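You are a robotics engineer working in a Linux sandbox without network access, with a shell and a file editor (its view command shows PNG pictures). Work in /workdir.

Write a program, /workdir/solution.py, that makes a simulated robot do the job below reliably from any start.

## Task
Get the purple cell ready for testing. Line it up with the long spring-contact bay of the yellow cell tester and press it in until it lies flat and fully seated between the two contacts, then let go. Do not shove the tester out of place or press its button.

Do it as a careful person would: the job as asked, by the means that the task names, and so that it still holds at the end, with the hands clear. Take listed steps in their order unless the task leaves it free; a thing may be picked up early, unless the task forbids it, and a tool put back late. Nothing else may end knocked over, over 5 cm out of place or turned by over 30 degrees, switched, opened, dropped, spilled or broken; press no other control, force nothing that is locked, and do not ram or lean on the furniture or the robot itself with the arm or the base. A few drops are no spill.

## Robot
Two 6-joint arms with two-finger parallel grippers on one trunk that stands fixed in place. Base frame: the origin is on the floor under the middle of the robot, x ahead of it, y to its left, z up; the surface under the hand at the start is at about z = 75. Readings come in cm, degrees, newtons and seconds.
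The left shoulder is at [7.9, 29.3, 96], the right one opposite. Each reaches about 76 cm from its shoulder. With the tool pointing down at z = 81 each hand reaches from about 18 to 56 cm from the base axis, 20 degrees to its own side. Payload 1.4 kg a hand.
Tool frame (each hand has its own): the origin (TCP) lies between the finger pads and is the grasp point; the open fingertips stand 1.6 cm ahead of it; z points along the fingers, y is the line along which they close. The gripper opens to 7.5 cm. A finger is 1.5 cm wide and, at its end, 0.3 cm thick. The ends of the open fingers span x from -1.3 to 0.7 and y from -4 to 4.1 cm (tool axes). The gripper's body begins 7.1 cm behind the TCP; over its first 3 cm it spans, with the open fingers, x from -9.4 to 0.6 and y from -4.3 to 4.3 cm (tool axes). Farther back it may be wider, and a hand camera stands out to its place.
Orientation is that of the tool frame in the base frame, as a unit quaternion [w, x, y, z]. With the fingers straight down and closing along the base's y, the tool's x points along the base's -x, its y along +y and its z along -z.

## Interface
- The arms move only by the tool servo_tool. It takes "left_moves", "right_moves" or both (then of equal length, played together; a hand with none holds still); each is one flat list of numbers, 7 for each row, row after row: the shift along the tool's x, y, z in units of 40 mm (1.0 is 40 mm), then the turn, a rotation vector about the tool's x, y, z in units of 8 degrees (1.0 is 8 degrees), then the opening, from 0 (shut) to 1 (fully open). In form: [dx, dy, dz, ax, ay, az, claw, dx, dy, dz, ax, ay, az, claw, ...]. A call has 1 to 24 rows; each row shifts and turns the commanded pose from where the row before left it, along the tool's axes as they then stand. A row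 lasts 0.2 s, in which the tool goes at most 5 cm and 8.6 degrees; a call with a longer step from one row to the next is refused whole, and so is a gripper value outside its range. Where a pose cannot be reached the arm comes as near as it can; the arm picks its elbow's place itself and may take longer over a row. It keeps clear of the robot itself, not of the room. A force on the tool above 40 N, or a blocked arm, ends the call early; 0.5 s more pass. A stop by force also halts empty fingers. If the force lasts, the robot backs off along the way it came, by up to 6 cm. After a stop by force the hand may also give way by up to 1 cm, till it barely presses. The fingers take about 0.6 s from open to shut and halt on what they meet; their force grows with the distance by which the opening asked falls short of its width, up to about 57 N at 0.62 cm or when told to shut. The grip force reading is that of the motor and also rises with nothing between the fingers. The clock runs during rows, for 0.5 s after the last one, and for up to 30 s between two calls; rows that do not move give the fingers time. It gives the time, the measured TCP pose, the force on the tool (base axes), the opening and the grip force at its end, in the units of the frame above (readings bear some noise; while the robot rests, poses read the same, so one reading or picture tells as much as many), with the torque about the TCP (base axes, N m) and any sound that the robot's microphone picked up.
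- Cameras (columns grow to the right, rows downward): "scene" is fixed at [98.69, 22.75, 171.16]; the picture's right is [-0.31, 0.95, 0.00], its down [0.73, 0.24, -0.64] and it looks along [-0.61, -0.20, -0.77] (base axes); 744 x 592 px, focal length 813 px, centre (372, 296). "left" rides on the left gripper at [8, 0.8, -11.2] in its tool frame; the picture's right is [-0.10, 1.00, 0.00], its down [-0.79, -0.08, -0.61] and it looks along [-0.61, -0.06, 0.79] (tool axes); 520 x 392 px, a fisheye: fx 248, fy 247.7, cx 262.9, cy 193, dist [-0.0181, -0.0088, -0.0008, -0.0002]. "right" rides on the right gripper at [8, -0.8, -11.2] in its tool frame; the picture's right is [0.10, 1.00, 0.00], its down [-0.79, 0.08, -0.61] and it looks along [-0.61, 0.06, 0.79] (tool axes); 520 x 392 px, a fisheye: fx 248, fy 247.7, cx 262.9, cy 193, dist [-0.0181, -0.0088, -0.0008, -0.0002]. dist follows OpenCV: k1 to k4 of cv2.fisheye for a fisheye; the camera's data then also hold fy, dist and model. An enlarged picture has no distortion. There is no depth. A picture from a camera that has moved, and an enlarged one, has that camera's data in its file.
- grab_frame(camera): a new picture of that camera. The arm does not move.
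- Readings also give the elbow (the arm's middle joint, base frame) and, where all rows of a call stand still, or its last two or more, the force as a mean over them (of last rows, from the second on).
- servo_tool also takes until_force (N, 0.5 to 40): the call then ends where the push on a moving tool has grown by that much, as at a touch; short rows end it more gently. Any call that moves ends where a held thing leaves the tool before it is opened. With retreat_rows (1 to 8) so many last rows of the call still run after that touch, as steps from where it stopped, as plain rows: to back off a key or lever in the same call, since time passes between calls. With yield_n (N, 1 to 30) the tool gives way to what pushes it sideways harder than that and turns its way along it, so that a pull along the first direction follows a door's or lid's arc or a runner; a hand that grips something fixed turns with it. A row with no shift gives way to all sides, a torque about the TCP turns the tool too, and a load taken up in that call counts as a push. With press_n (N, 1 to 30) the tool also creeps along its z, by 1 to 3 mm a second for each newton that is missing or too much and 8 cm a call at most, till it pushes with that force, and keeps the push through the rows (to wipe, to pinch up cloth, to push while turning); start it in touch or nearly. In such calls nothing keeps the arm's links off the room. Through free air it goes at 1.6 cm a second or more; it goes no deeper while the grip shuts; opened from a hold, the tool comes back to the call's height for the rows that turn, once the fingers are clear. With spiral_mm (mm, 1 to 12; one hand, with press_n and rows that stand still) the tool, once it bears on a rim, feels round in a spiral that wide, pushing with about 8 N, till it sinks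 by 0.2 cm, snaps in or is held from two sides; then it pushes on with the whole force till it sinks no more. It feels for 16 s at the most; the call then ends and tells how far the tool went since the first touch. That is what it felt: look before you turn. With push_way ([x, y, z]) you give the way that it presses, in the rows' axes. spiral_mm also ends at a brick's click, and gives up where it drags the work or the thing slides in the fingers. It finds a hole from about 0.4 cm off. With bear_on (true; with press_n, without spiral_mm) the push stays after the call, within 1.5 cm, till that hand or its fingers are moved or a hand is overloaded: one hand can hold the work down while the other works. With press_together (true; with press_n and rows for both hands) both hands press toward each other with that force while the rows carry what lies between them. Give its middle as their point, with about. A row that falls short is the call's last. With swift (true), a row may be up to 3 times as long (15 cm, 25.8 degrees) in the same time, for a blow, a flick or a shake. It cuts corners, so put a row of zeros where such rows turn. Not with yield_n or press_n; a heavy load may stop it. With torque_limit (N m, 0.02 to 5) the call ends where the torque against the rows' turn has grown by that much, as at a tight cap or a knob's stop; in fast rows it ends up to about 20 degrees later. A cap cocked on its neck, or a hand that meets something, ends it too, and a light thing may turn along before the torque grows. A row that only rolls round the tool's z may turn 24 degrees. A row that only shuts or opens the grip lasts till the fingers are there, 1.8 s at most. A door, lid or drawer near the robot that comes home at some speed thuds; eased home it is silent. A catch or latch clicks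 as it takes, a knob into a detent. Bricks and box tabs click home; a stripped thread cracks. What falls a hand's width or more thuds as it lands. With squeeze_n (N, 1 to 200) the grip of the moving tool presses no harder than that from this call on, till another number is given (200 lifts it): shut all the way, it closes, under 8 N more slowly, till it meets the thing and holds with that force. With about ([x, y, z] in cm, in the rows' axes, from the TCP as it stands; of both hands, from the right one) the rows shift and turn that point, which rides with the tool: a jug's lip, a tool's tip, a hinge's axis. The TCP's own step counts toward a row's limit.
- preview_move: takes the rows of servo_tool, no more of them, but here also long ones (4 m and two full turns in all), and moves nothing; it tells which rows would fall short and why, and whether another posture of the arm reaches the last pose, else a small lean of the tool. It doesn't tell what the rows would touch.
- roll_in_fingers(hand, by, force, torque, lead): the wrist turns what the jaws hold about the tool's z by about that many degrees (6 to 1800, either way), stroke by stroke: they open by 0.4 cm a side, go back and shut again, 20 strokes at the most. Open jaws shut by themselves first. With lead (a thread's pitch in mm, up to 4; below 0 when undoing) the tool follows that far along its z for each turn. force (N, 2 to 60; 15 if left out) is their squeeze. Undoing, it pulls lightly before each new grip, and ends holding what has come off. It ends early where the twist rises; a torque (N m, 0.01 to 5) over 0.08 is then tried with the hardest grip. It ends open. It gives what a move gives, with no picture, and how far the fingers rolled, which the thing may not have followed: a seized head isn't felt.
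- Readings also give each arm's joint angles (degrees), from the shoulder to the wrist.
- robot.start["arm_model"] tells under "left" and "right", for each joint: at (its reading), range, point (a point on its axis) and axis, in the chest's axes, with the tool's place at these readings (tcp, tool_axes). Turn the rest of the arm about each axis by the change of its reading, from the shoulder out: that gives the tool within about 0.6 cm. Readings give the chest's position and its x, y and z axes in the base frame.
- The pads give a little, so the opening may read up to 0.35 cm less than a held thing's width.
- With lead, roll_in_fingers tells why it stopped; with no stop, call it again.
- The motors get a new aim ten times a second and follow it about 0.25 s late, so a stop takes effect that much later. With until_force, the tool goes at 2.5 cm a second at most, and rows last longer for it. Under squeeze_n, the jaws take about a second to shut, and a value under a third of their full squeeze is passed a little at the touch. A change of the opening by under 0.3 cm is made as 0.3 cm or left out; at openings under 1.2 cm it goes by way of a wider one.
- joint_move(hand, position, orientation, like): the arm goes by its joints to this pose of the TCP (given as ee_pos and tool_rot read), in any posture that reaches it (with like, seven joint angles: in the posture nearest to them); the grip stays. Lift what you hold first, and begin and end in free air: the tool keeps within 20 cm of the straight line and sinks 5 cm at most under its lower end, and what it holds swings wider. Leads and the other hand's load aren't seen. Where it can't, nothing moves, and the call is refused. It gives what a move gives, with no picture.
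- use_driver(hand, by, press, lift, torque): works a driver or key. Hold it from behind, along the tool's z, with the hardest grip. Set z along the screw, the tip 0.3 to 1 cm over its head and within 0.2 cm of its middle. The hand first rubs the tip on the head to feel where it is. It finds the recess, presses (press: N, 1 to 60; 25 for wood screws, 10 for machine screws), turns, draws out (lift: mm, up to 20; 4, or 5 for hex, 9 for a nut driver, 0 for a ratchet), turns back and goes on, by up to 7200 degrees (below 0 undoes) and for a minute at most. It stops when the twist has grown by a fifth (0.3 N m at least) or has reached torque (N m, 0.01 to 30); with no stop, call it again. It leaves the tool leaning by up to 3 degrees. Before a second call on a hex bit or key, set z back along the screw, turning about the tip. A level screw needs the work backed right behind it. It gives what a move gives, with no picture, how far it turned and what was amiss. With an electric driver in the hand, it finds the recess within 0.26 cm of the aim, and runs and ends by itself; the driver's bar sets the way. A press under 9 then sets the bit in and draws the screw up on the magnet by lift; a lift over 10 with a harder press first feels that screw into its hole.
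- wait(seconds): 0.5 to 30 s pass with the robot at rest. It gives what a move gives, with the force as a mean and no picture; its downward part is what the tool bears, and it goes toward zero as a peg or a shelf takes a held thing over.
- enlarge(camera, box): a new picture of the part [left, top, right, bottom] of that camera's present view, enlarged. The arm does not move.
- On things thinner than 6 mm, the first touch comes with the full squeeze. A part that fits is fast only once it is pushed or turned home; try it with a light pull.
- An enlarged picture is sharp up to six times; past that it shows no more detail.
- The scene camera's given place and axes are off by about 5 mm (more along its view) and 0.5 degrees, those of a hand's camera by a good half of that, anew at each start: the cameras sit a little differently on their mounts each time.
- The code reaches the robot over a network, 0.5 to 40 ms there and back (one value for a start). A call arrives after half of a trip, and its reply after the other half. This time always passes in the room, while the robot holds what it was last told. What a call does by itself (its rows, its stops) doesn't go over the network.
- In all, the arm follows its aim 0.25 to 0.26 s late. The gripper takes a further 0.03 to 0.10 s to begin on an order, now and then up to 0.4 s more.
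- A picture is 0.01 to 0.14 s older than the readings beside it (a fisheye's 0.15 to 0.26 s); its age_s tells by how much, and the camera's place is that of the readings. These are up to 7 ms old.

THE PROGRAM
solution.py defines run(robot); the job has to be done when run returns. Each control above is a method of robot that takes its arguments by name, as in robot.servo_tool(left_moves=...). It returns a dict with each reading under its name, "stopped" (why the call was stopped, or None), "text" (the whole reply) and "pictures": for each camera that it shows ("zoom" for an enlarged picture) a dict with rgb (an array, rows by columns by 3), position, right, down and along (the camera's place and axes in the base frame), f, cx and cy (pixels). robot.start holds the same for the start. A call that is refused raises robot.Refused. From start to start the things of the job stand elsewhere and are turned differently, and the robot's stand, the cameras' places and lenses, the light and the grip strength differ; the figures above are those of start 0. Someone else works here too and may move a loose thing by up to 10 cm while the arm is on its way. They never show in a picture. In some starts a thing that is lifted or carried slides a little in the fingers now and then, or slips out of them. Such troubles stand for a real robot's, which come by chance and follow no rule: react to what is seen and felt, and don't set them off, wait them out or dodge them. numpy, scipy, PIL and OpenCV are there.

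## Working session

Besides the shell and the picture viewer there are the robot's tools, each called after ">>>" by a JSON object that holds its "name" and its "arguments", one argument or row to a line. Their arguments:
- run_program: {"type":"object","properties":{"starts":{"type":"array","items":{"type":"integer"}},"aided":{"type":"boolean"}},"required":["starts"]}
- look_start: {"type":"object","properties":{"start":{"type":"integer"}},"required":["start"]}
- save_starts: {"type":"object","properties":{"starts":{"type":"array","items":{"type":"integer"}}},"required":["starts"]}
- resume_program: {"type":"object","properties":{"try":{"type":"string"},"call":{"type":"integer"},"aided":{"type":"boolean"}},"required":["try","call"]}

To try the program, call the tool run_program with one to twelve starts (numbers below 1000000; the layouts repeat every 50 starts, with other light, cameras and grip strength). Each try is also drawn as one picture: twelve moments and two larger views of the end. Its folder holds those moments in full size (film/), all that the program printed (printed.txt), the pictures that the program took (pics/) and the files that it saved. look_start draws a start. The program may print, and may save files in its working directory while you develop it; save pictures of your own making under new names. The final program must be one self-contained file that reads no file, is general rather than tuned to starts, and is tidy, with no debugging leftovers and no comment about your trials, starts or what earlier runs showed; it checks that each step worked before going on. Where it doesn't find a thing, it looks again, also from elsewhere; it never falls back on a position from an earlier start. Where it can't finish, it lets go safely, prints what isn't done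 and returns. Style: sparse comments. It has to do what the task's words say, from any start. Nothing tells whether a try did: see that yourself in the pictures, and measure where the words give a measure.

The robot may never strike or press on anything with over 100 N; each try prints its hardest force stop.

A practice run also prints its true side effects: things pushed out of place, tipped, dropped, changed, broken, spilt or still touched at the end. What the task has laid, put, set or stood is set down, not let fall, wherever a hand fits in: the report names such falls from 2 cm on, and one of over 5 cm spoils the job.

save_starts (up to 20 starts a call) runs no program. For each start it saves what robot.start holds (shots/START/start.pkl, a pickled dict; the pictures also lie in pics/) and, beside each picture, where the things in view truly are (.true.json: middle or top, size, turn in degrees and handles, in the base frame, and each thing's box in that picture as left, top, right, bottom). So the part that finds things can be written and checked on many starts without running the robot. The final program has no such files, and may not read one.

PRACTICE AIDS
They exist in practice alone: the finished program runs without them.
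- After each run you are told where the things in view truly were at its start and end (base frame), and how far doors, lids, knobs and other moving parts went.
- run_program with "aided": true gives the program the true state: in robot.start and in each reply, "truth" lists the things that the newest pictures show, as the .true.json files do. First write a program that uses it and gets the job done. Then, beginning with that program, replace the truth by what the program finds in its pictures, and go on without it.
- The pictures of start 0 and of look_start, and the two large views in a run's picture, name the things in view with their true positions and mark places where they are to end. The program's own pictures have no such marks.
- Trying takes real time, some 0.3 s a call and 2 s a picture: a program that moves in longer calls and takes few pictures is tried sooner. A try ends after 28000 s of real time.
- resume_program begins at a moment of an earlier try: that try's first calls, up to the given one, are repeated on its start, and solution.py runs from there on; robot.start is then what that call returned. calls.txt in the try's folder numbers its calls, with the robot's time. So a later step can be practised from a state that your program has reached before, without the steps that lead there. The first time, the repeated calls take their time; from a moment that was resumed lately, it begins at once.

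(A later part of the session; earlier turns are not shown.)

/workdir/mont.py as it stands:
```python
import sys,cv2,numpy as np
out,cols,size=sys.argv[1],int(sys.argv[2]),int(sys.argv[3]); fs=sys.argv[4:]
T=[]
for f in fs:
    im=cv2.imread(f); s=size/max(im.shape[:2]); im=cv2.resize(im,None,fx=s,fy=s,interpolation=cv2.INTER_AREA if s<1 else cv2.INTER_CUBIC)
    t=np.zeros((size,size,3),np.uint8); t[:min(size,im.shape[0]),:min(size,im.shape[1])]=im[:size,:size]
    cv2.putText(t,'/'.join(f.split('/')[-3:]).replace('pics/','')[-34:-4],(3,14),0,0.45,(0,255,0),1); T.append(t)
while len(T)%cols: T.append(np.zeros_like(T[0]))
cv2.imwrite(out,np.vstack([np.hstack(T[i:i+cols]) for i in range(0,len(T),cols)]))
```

View /tmp/ends.png

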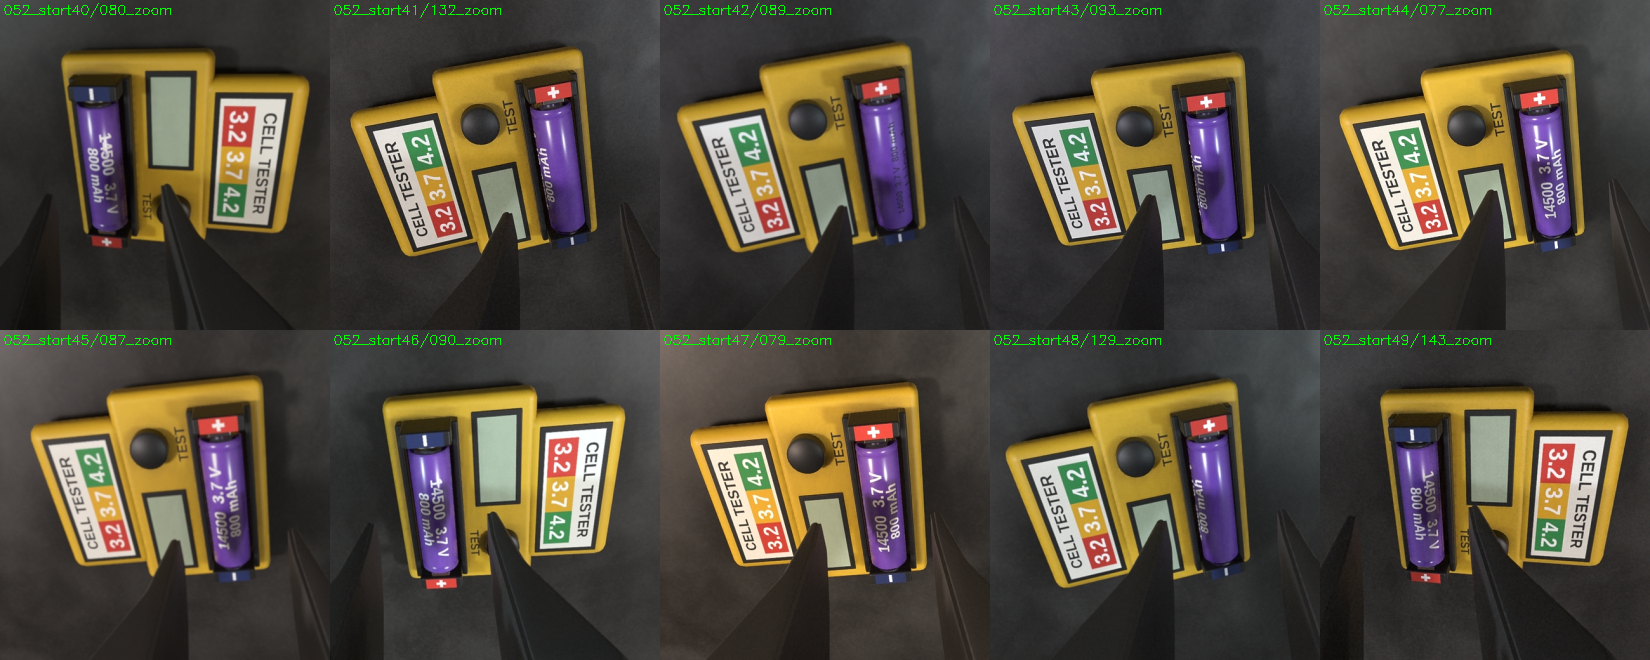

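View /workdir/runs/052_start41/film.png

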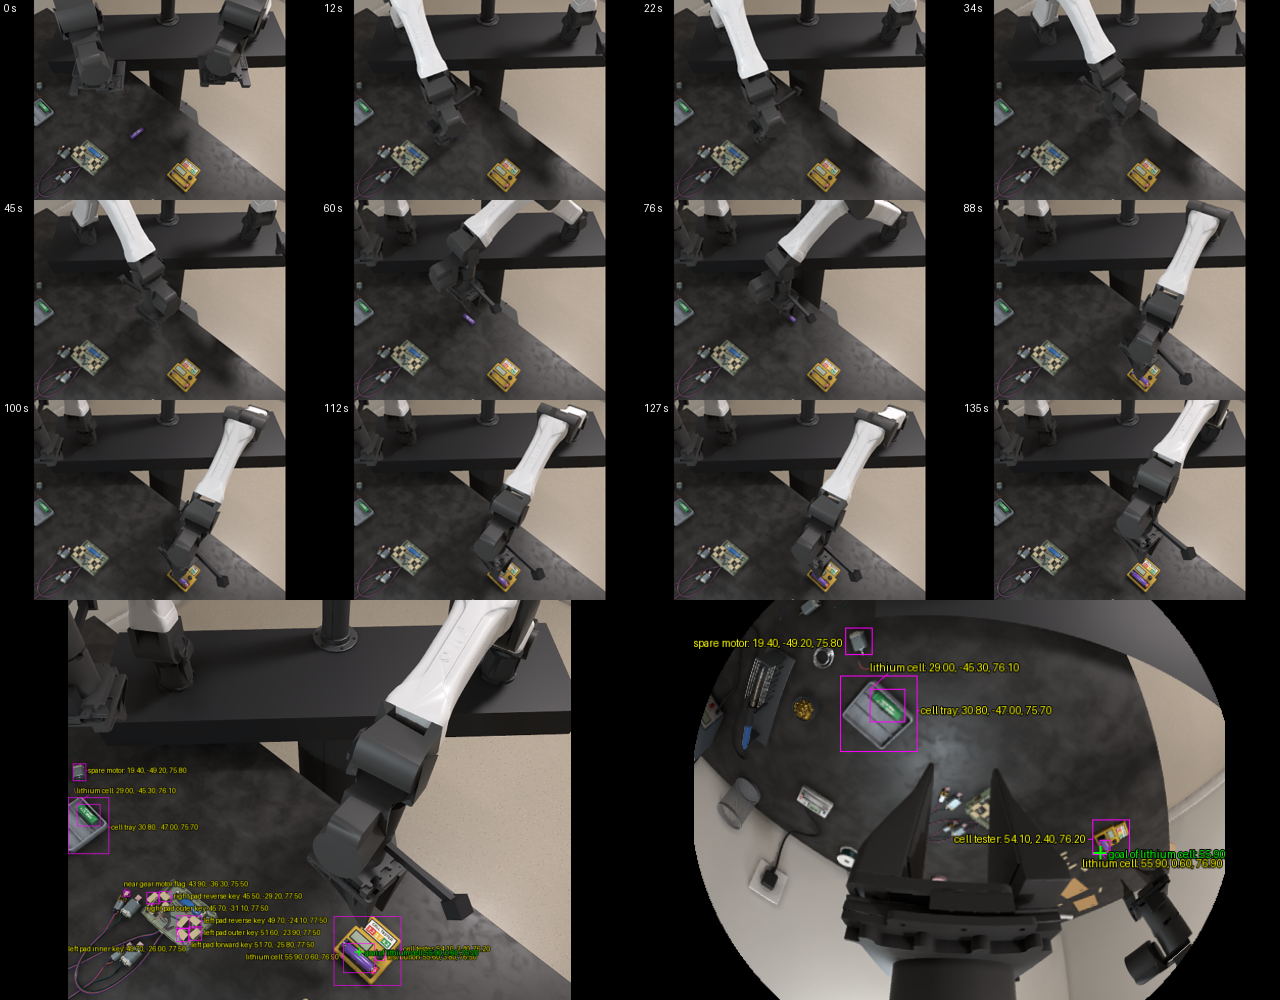

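View /tmp/s5009.png

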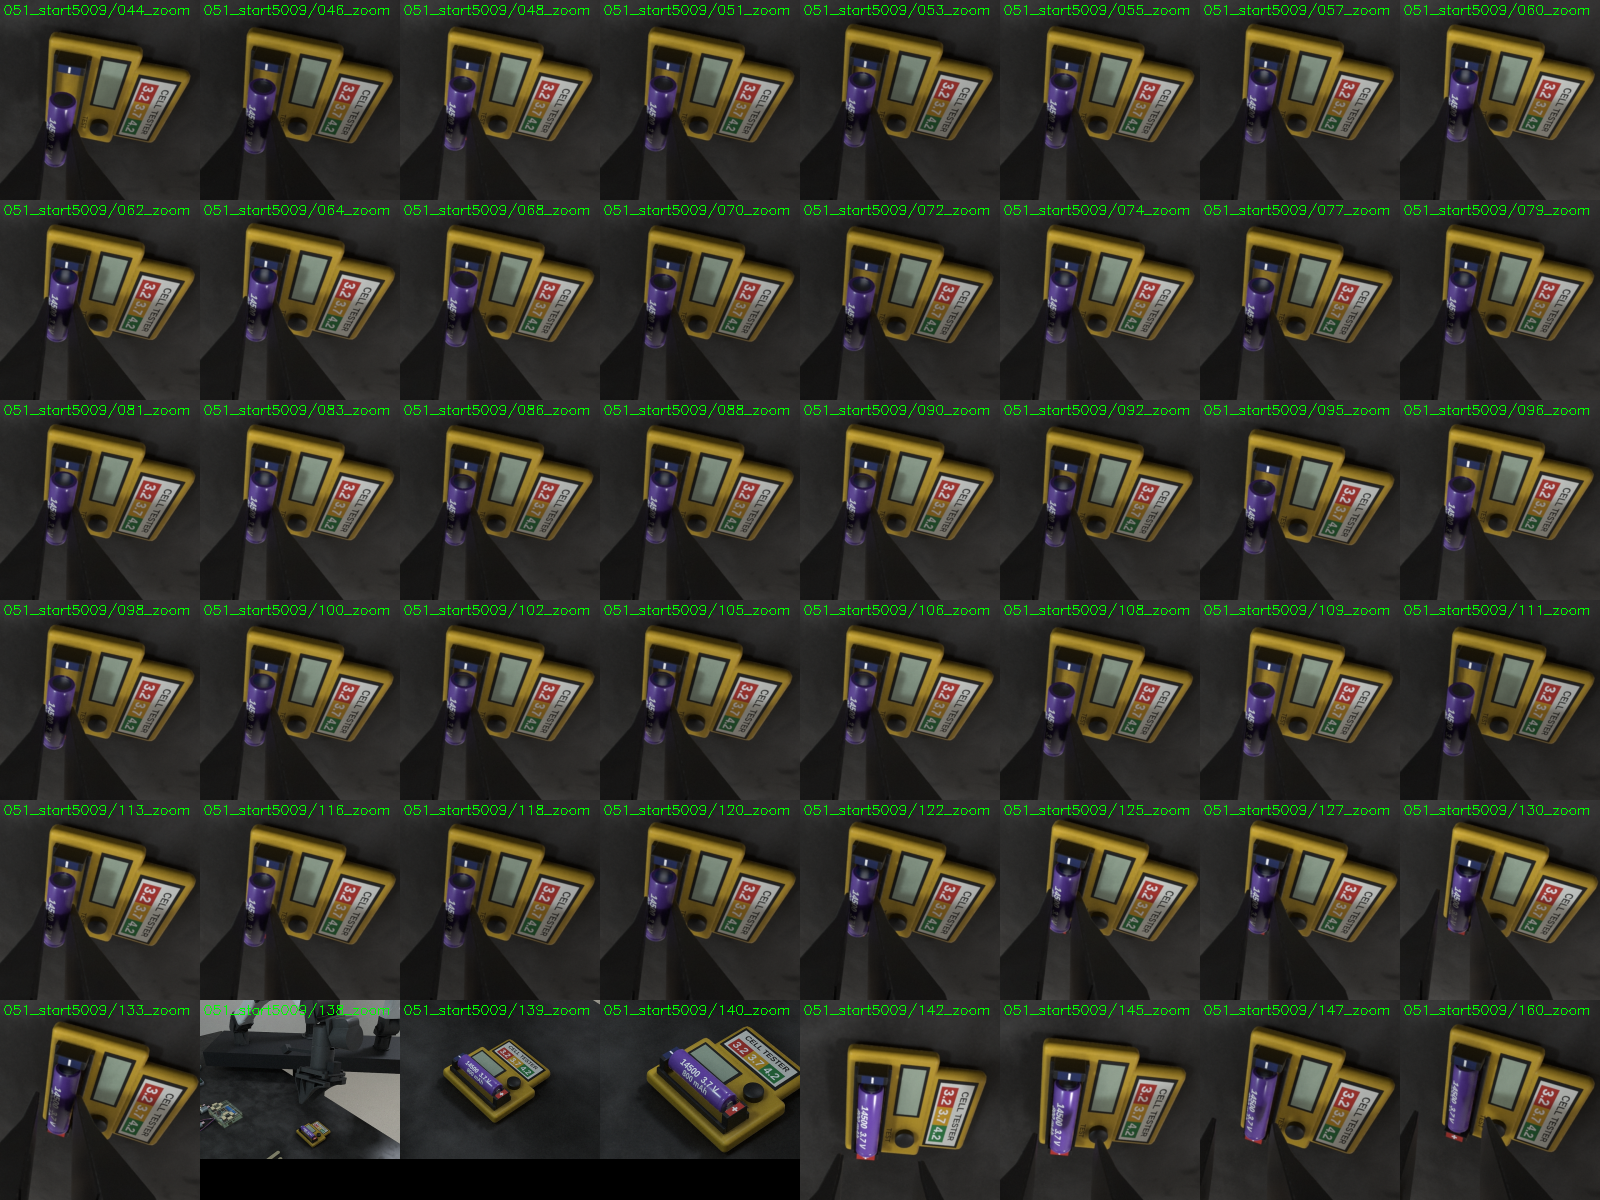

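```bash
cd /workdir && python mont.py /tmp/s2017.png 10 160 $(ls runs/051_start2017/pics/*_zoom.png); python mont.py /tmp/s1001.png 10 160 $(ls runs/051_start1001/pics/*_zoom.png); python mont.py /tmp/s3023.png 10 160 $(ls runs/051_start3023/pics/*_zoom.png); cmp solution.py runs/052_start49/solution.py && echo same
```

```text
same
```

View /tmp/s2017.png

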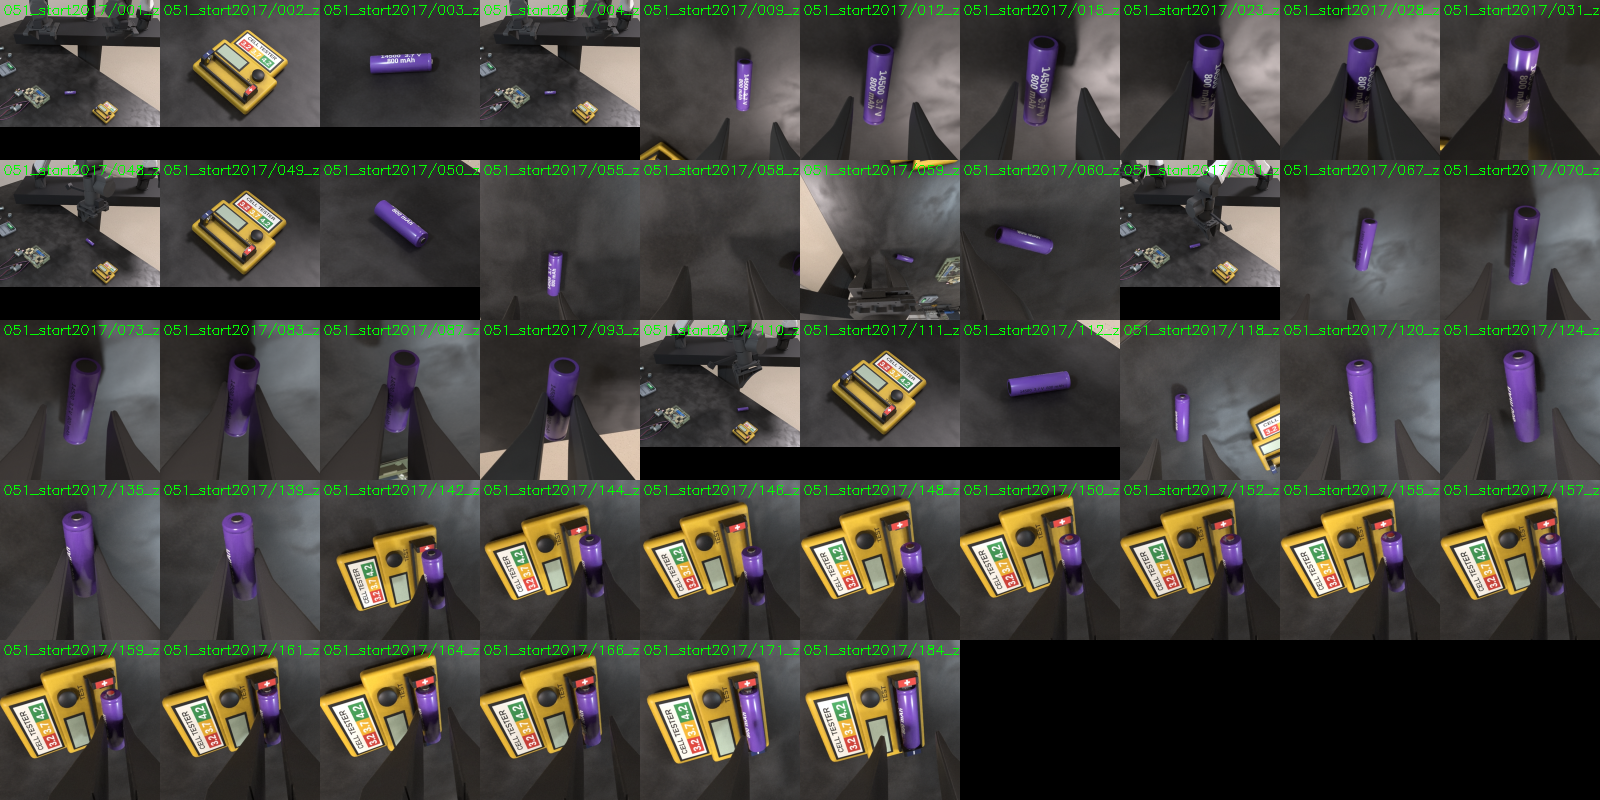

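View /tmp/s1001.png

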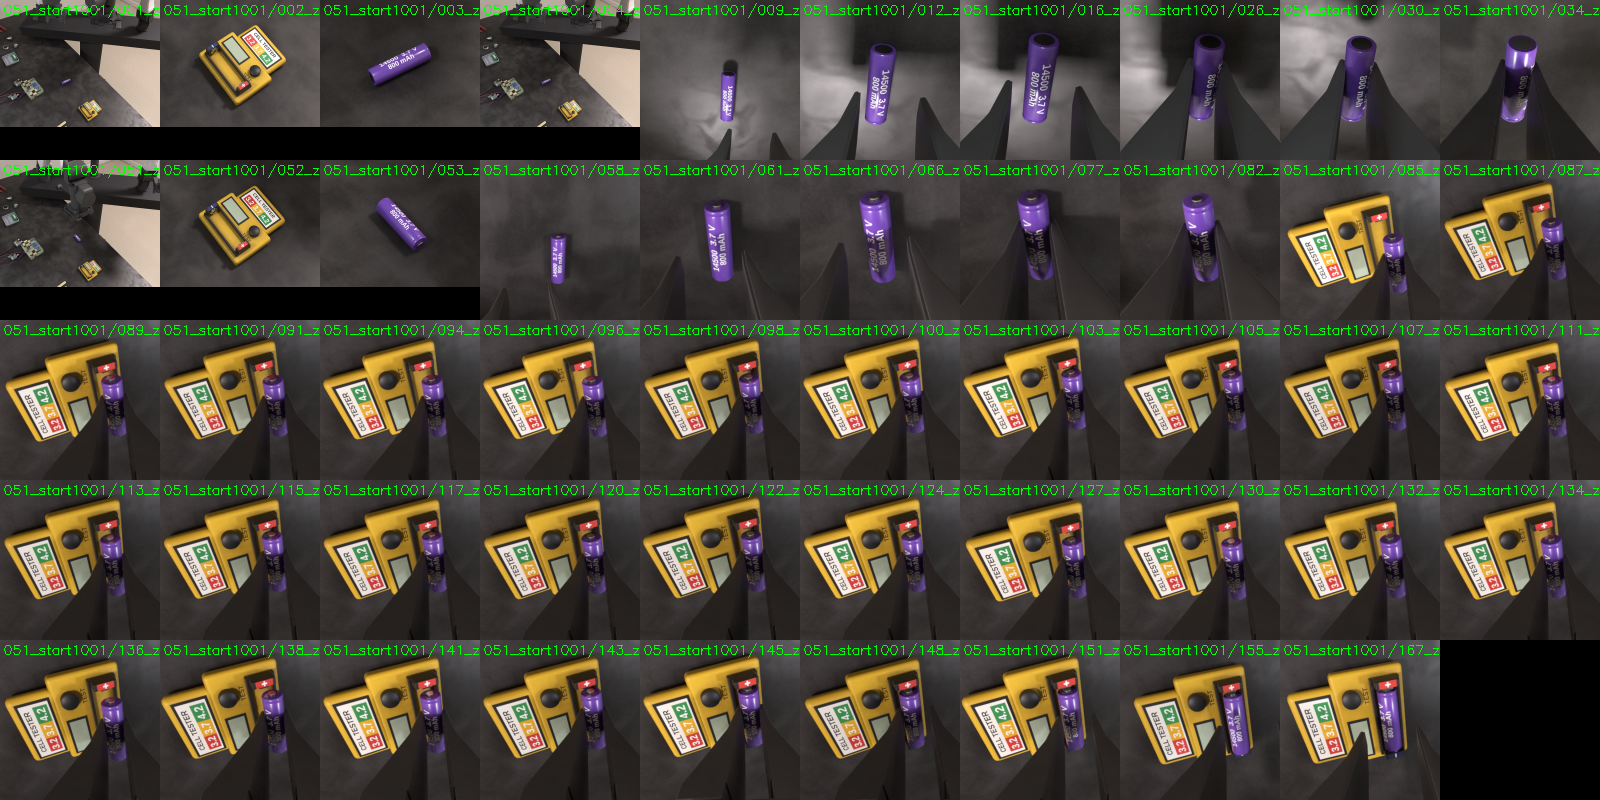

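View /tmp/s3023.png

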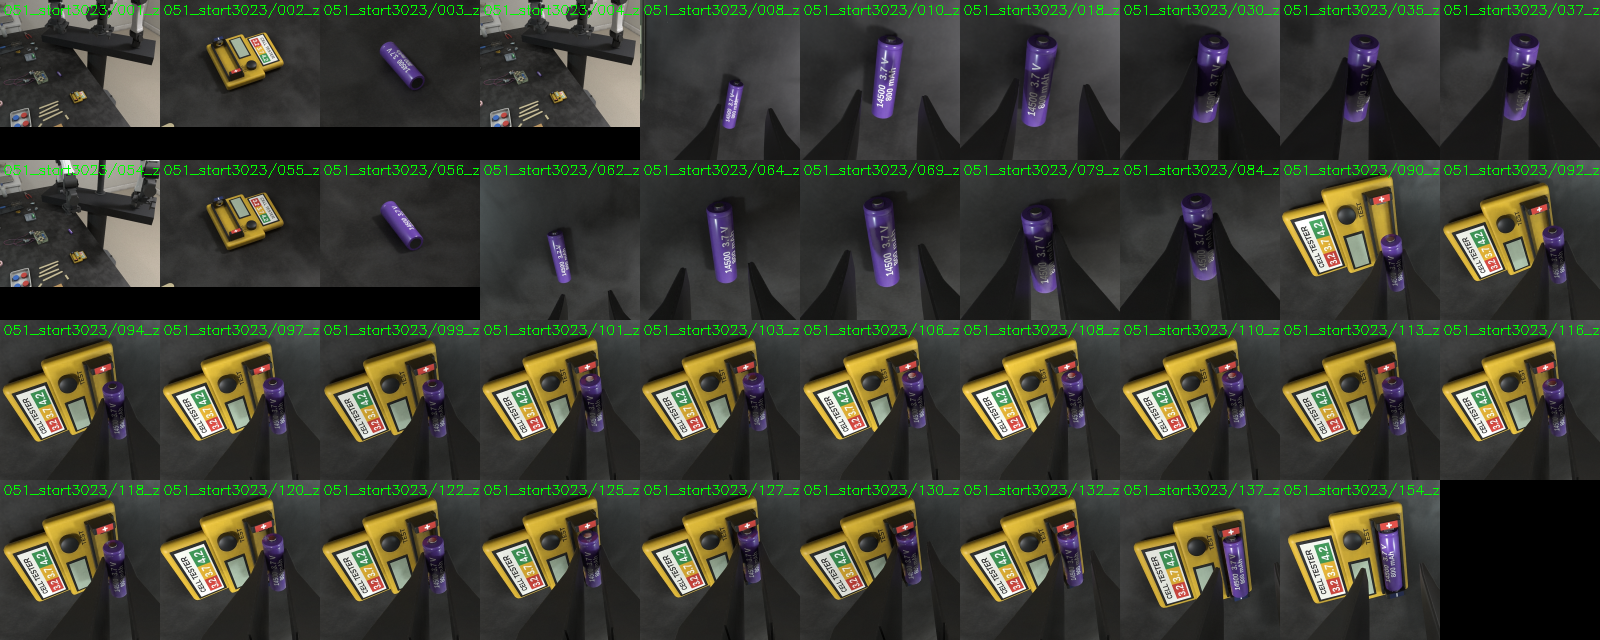

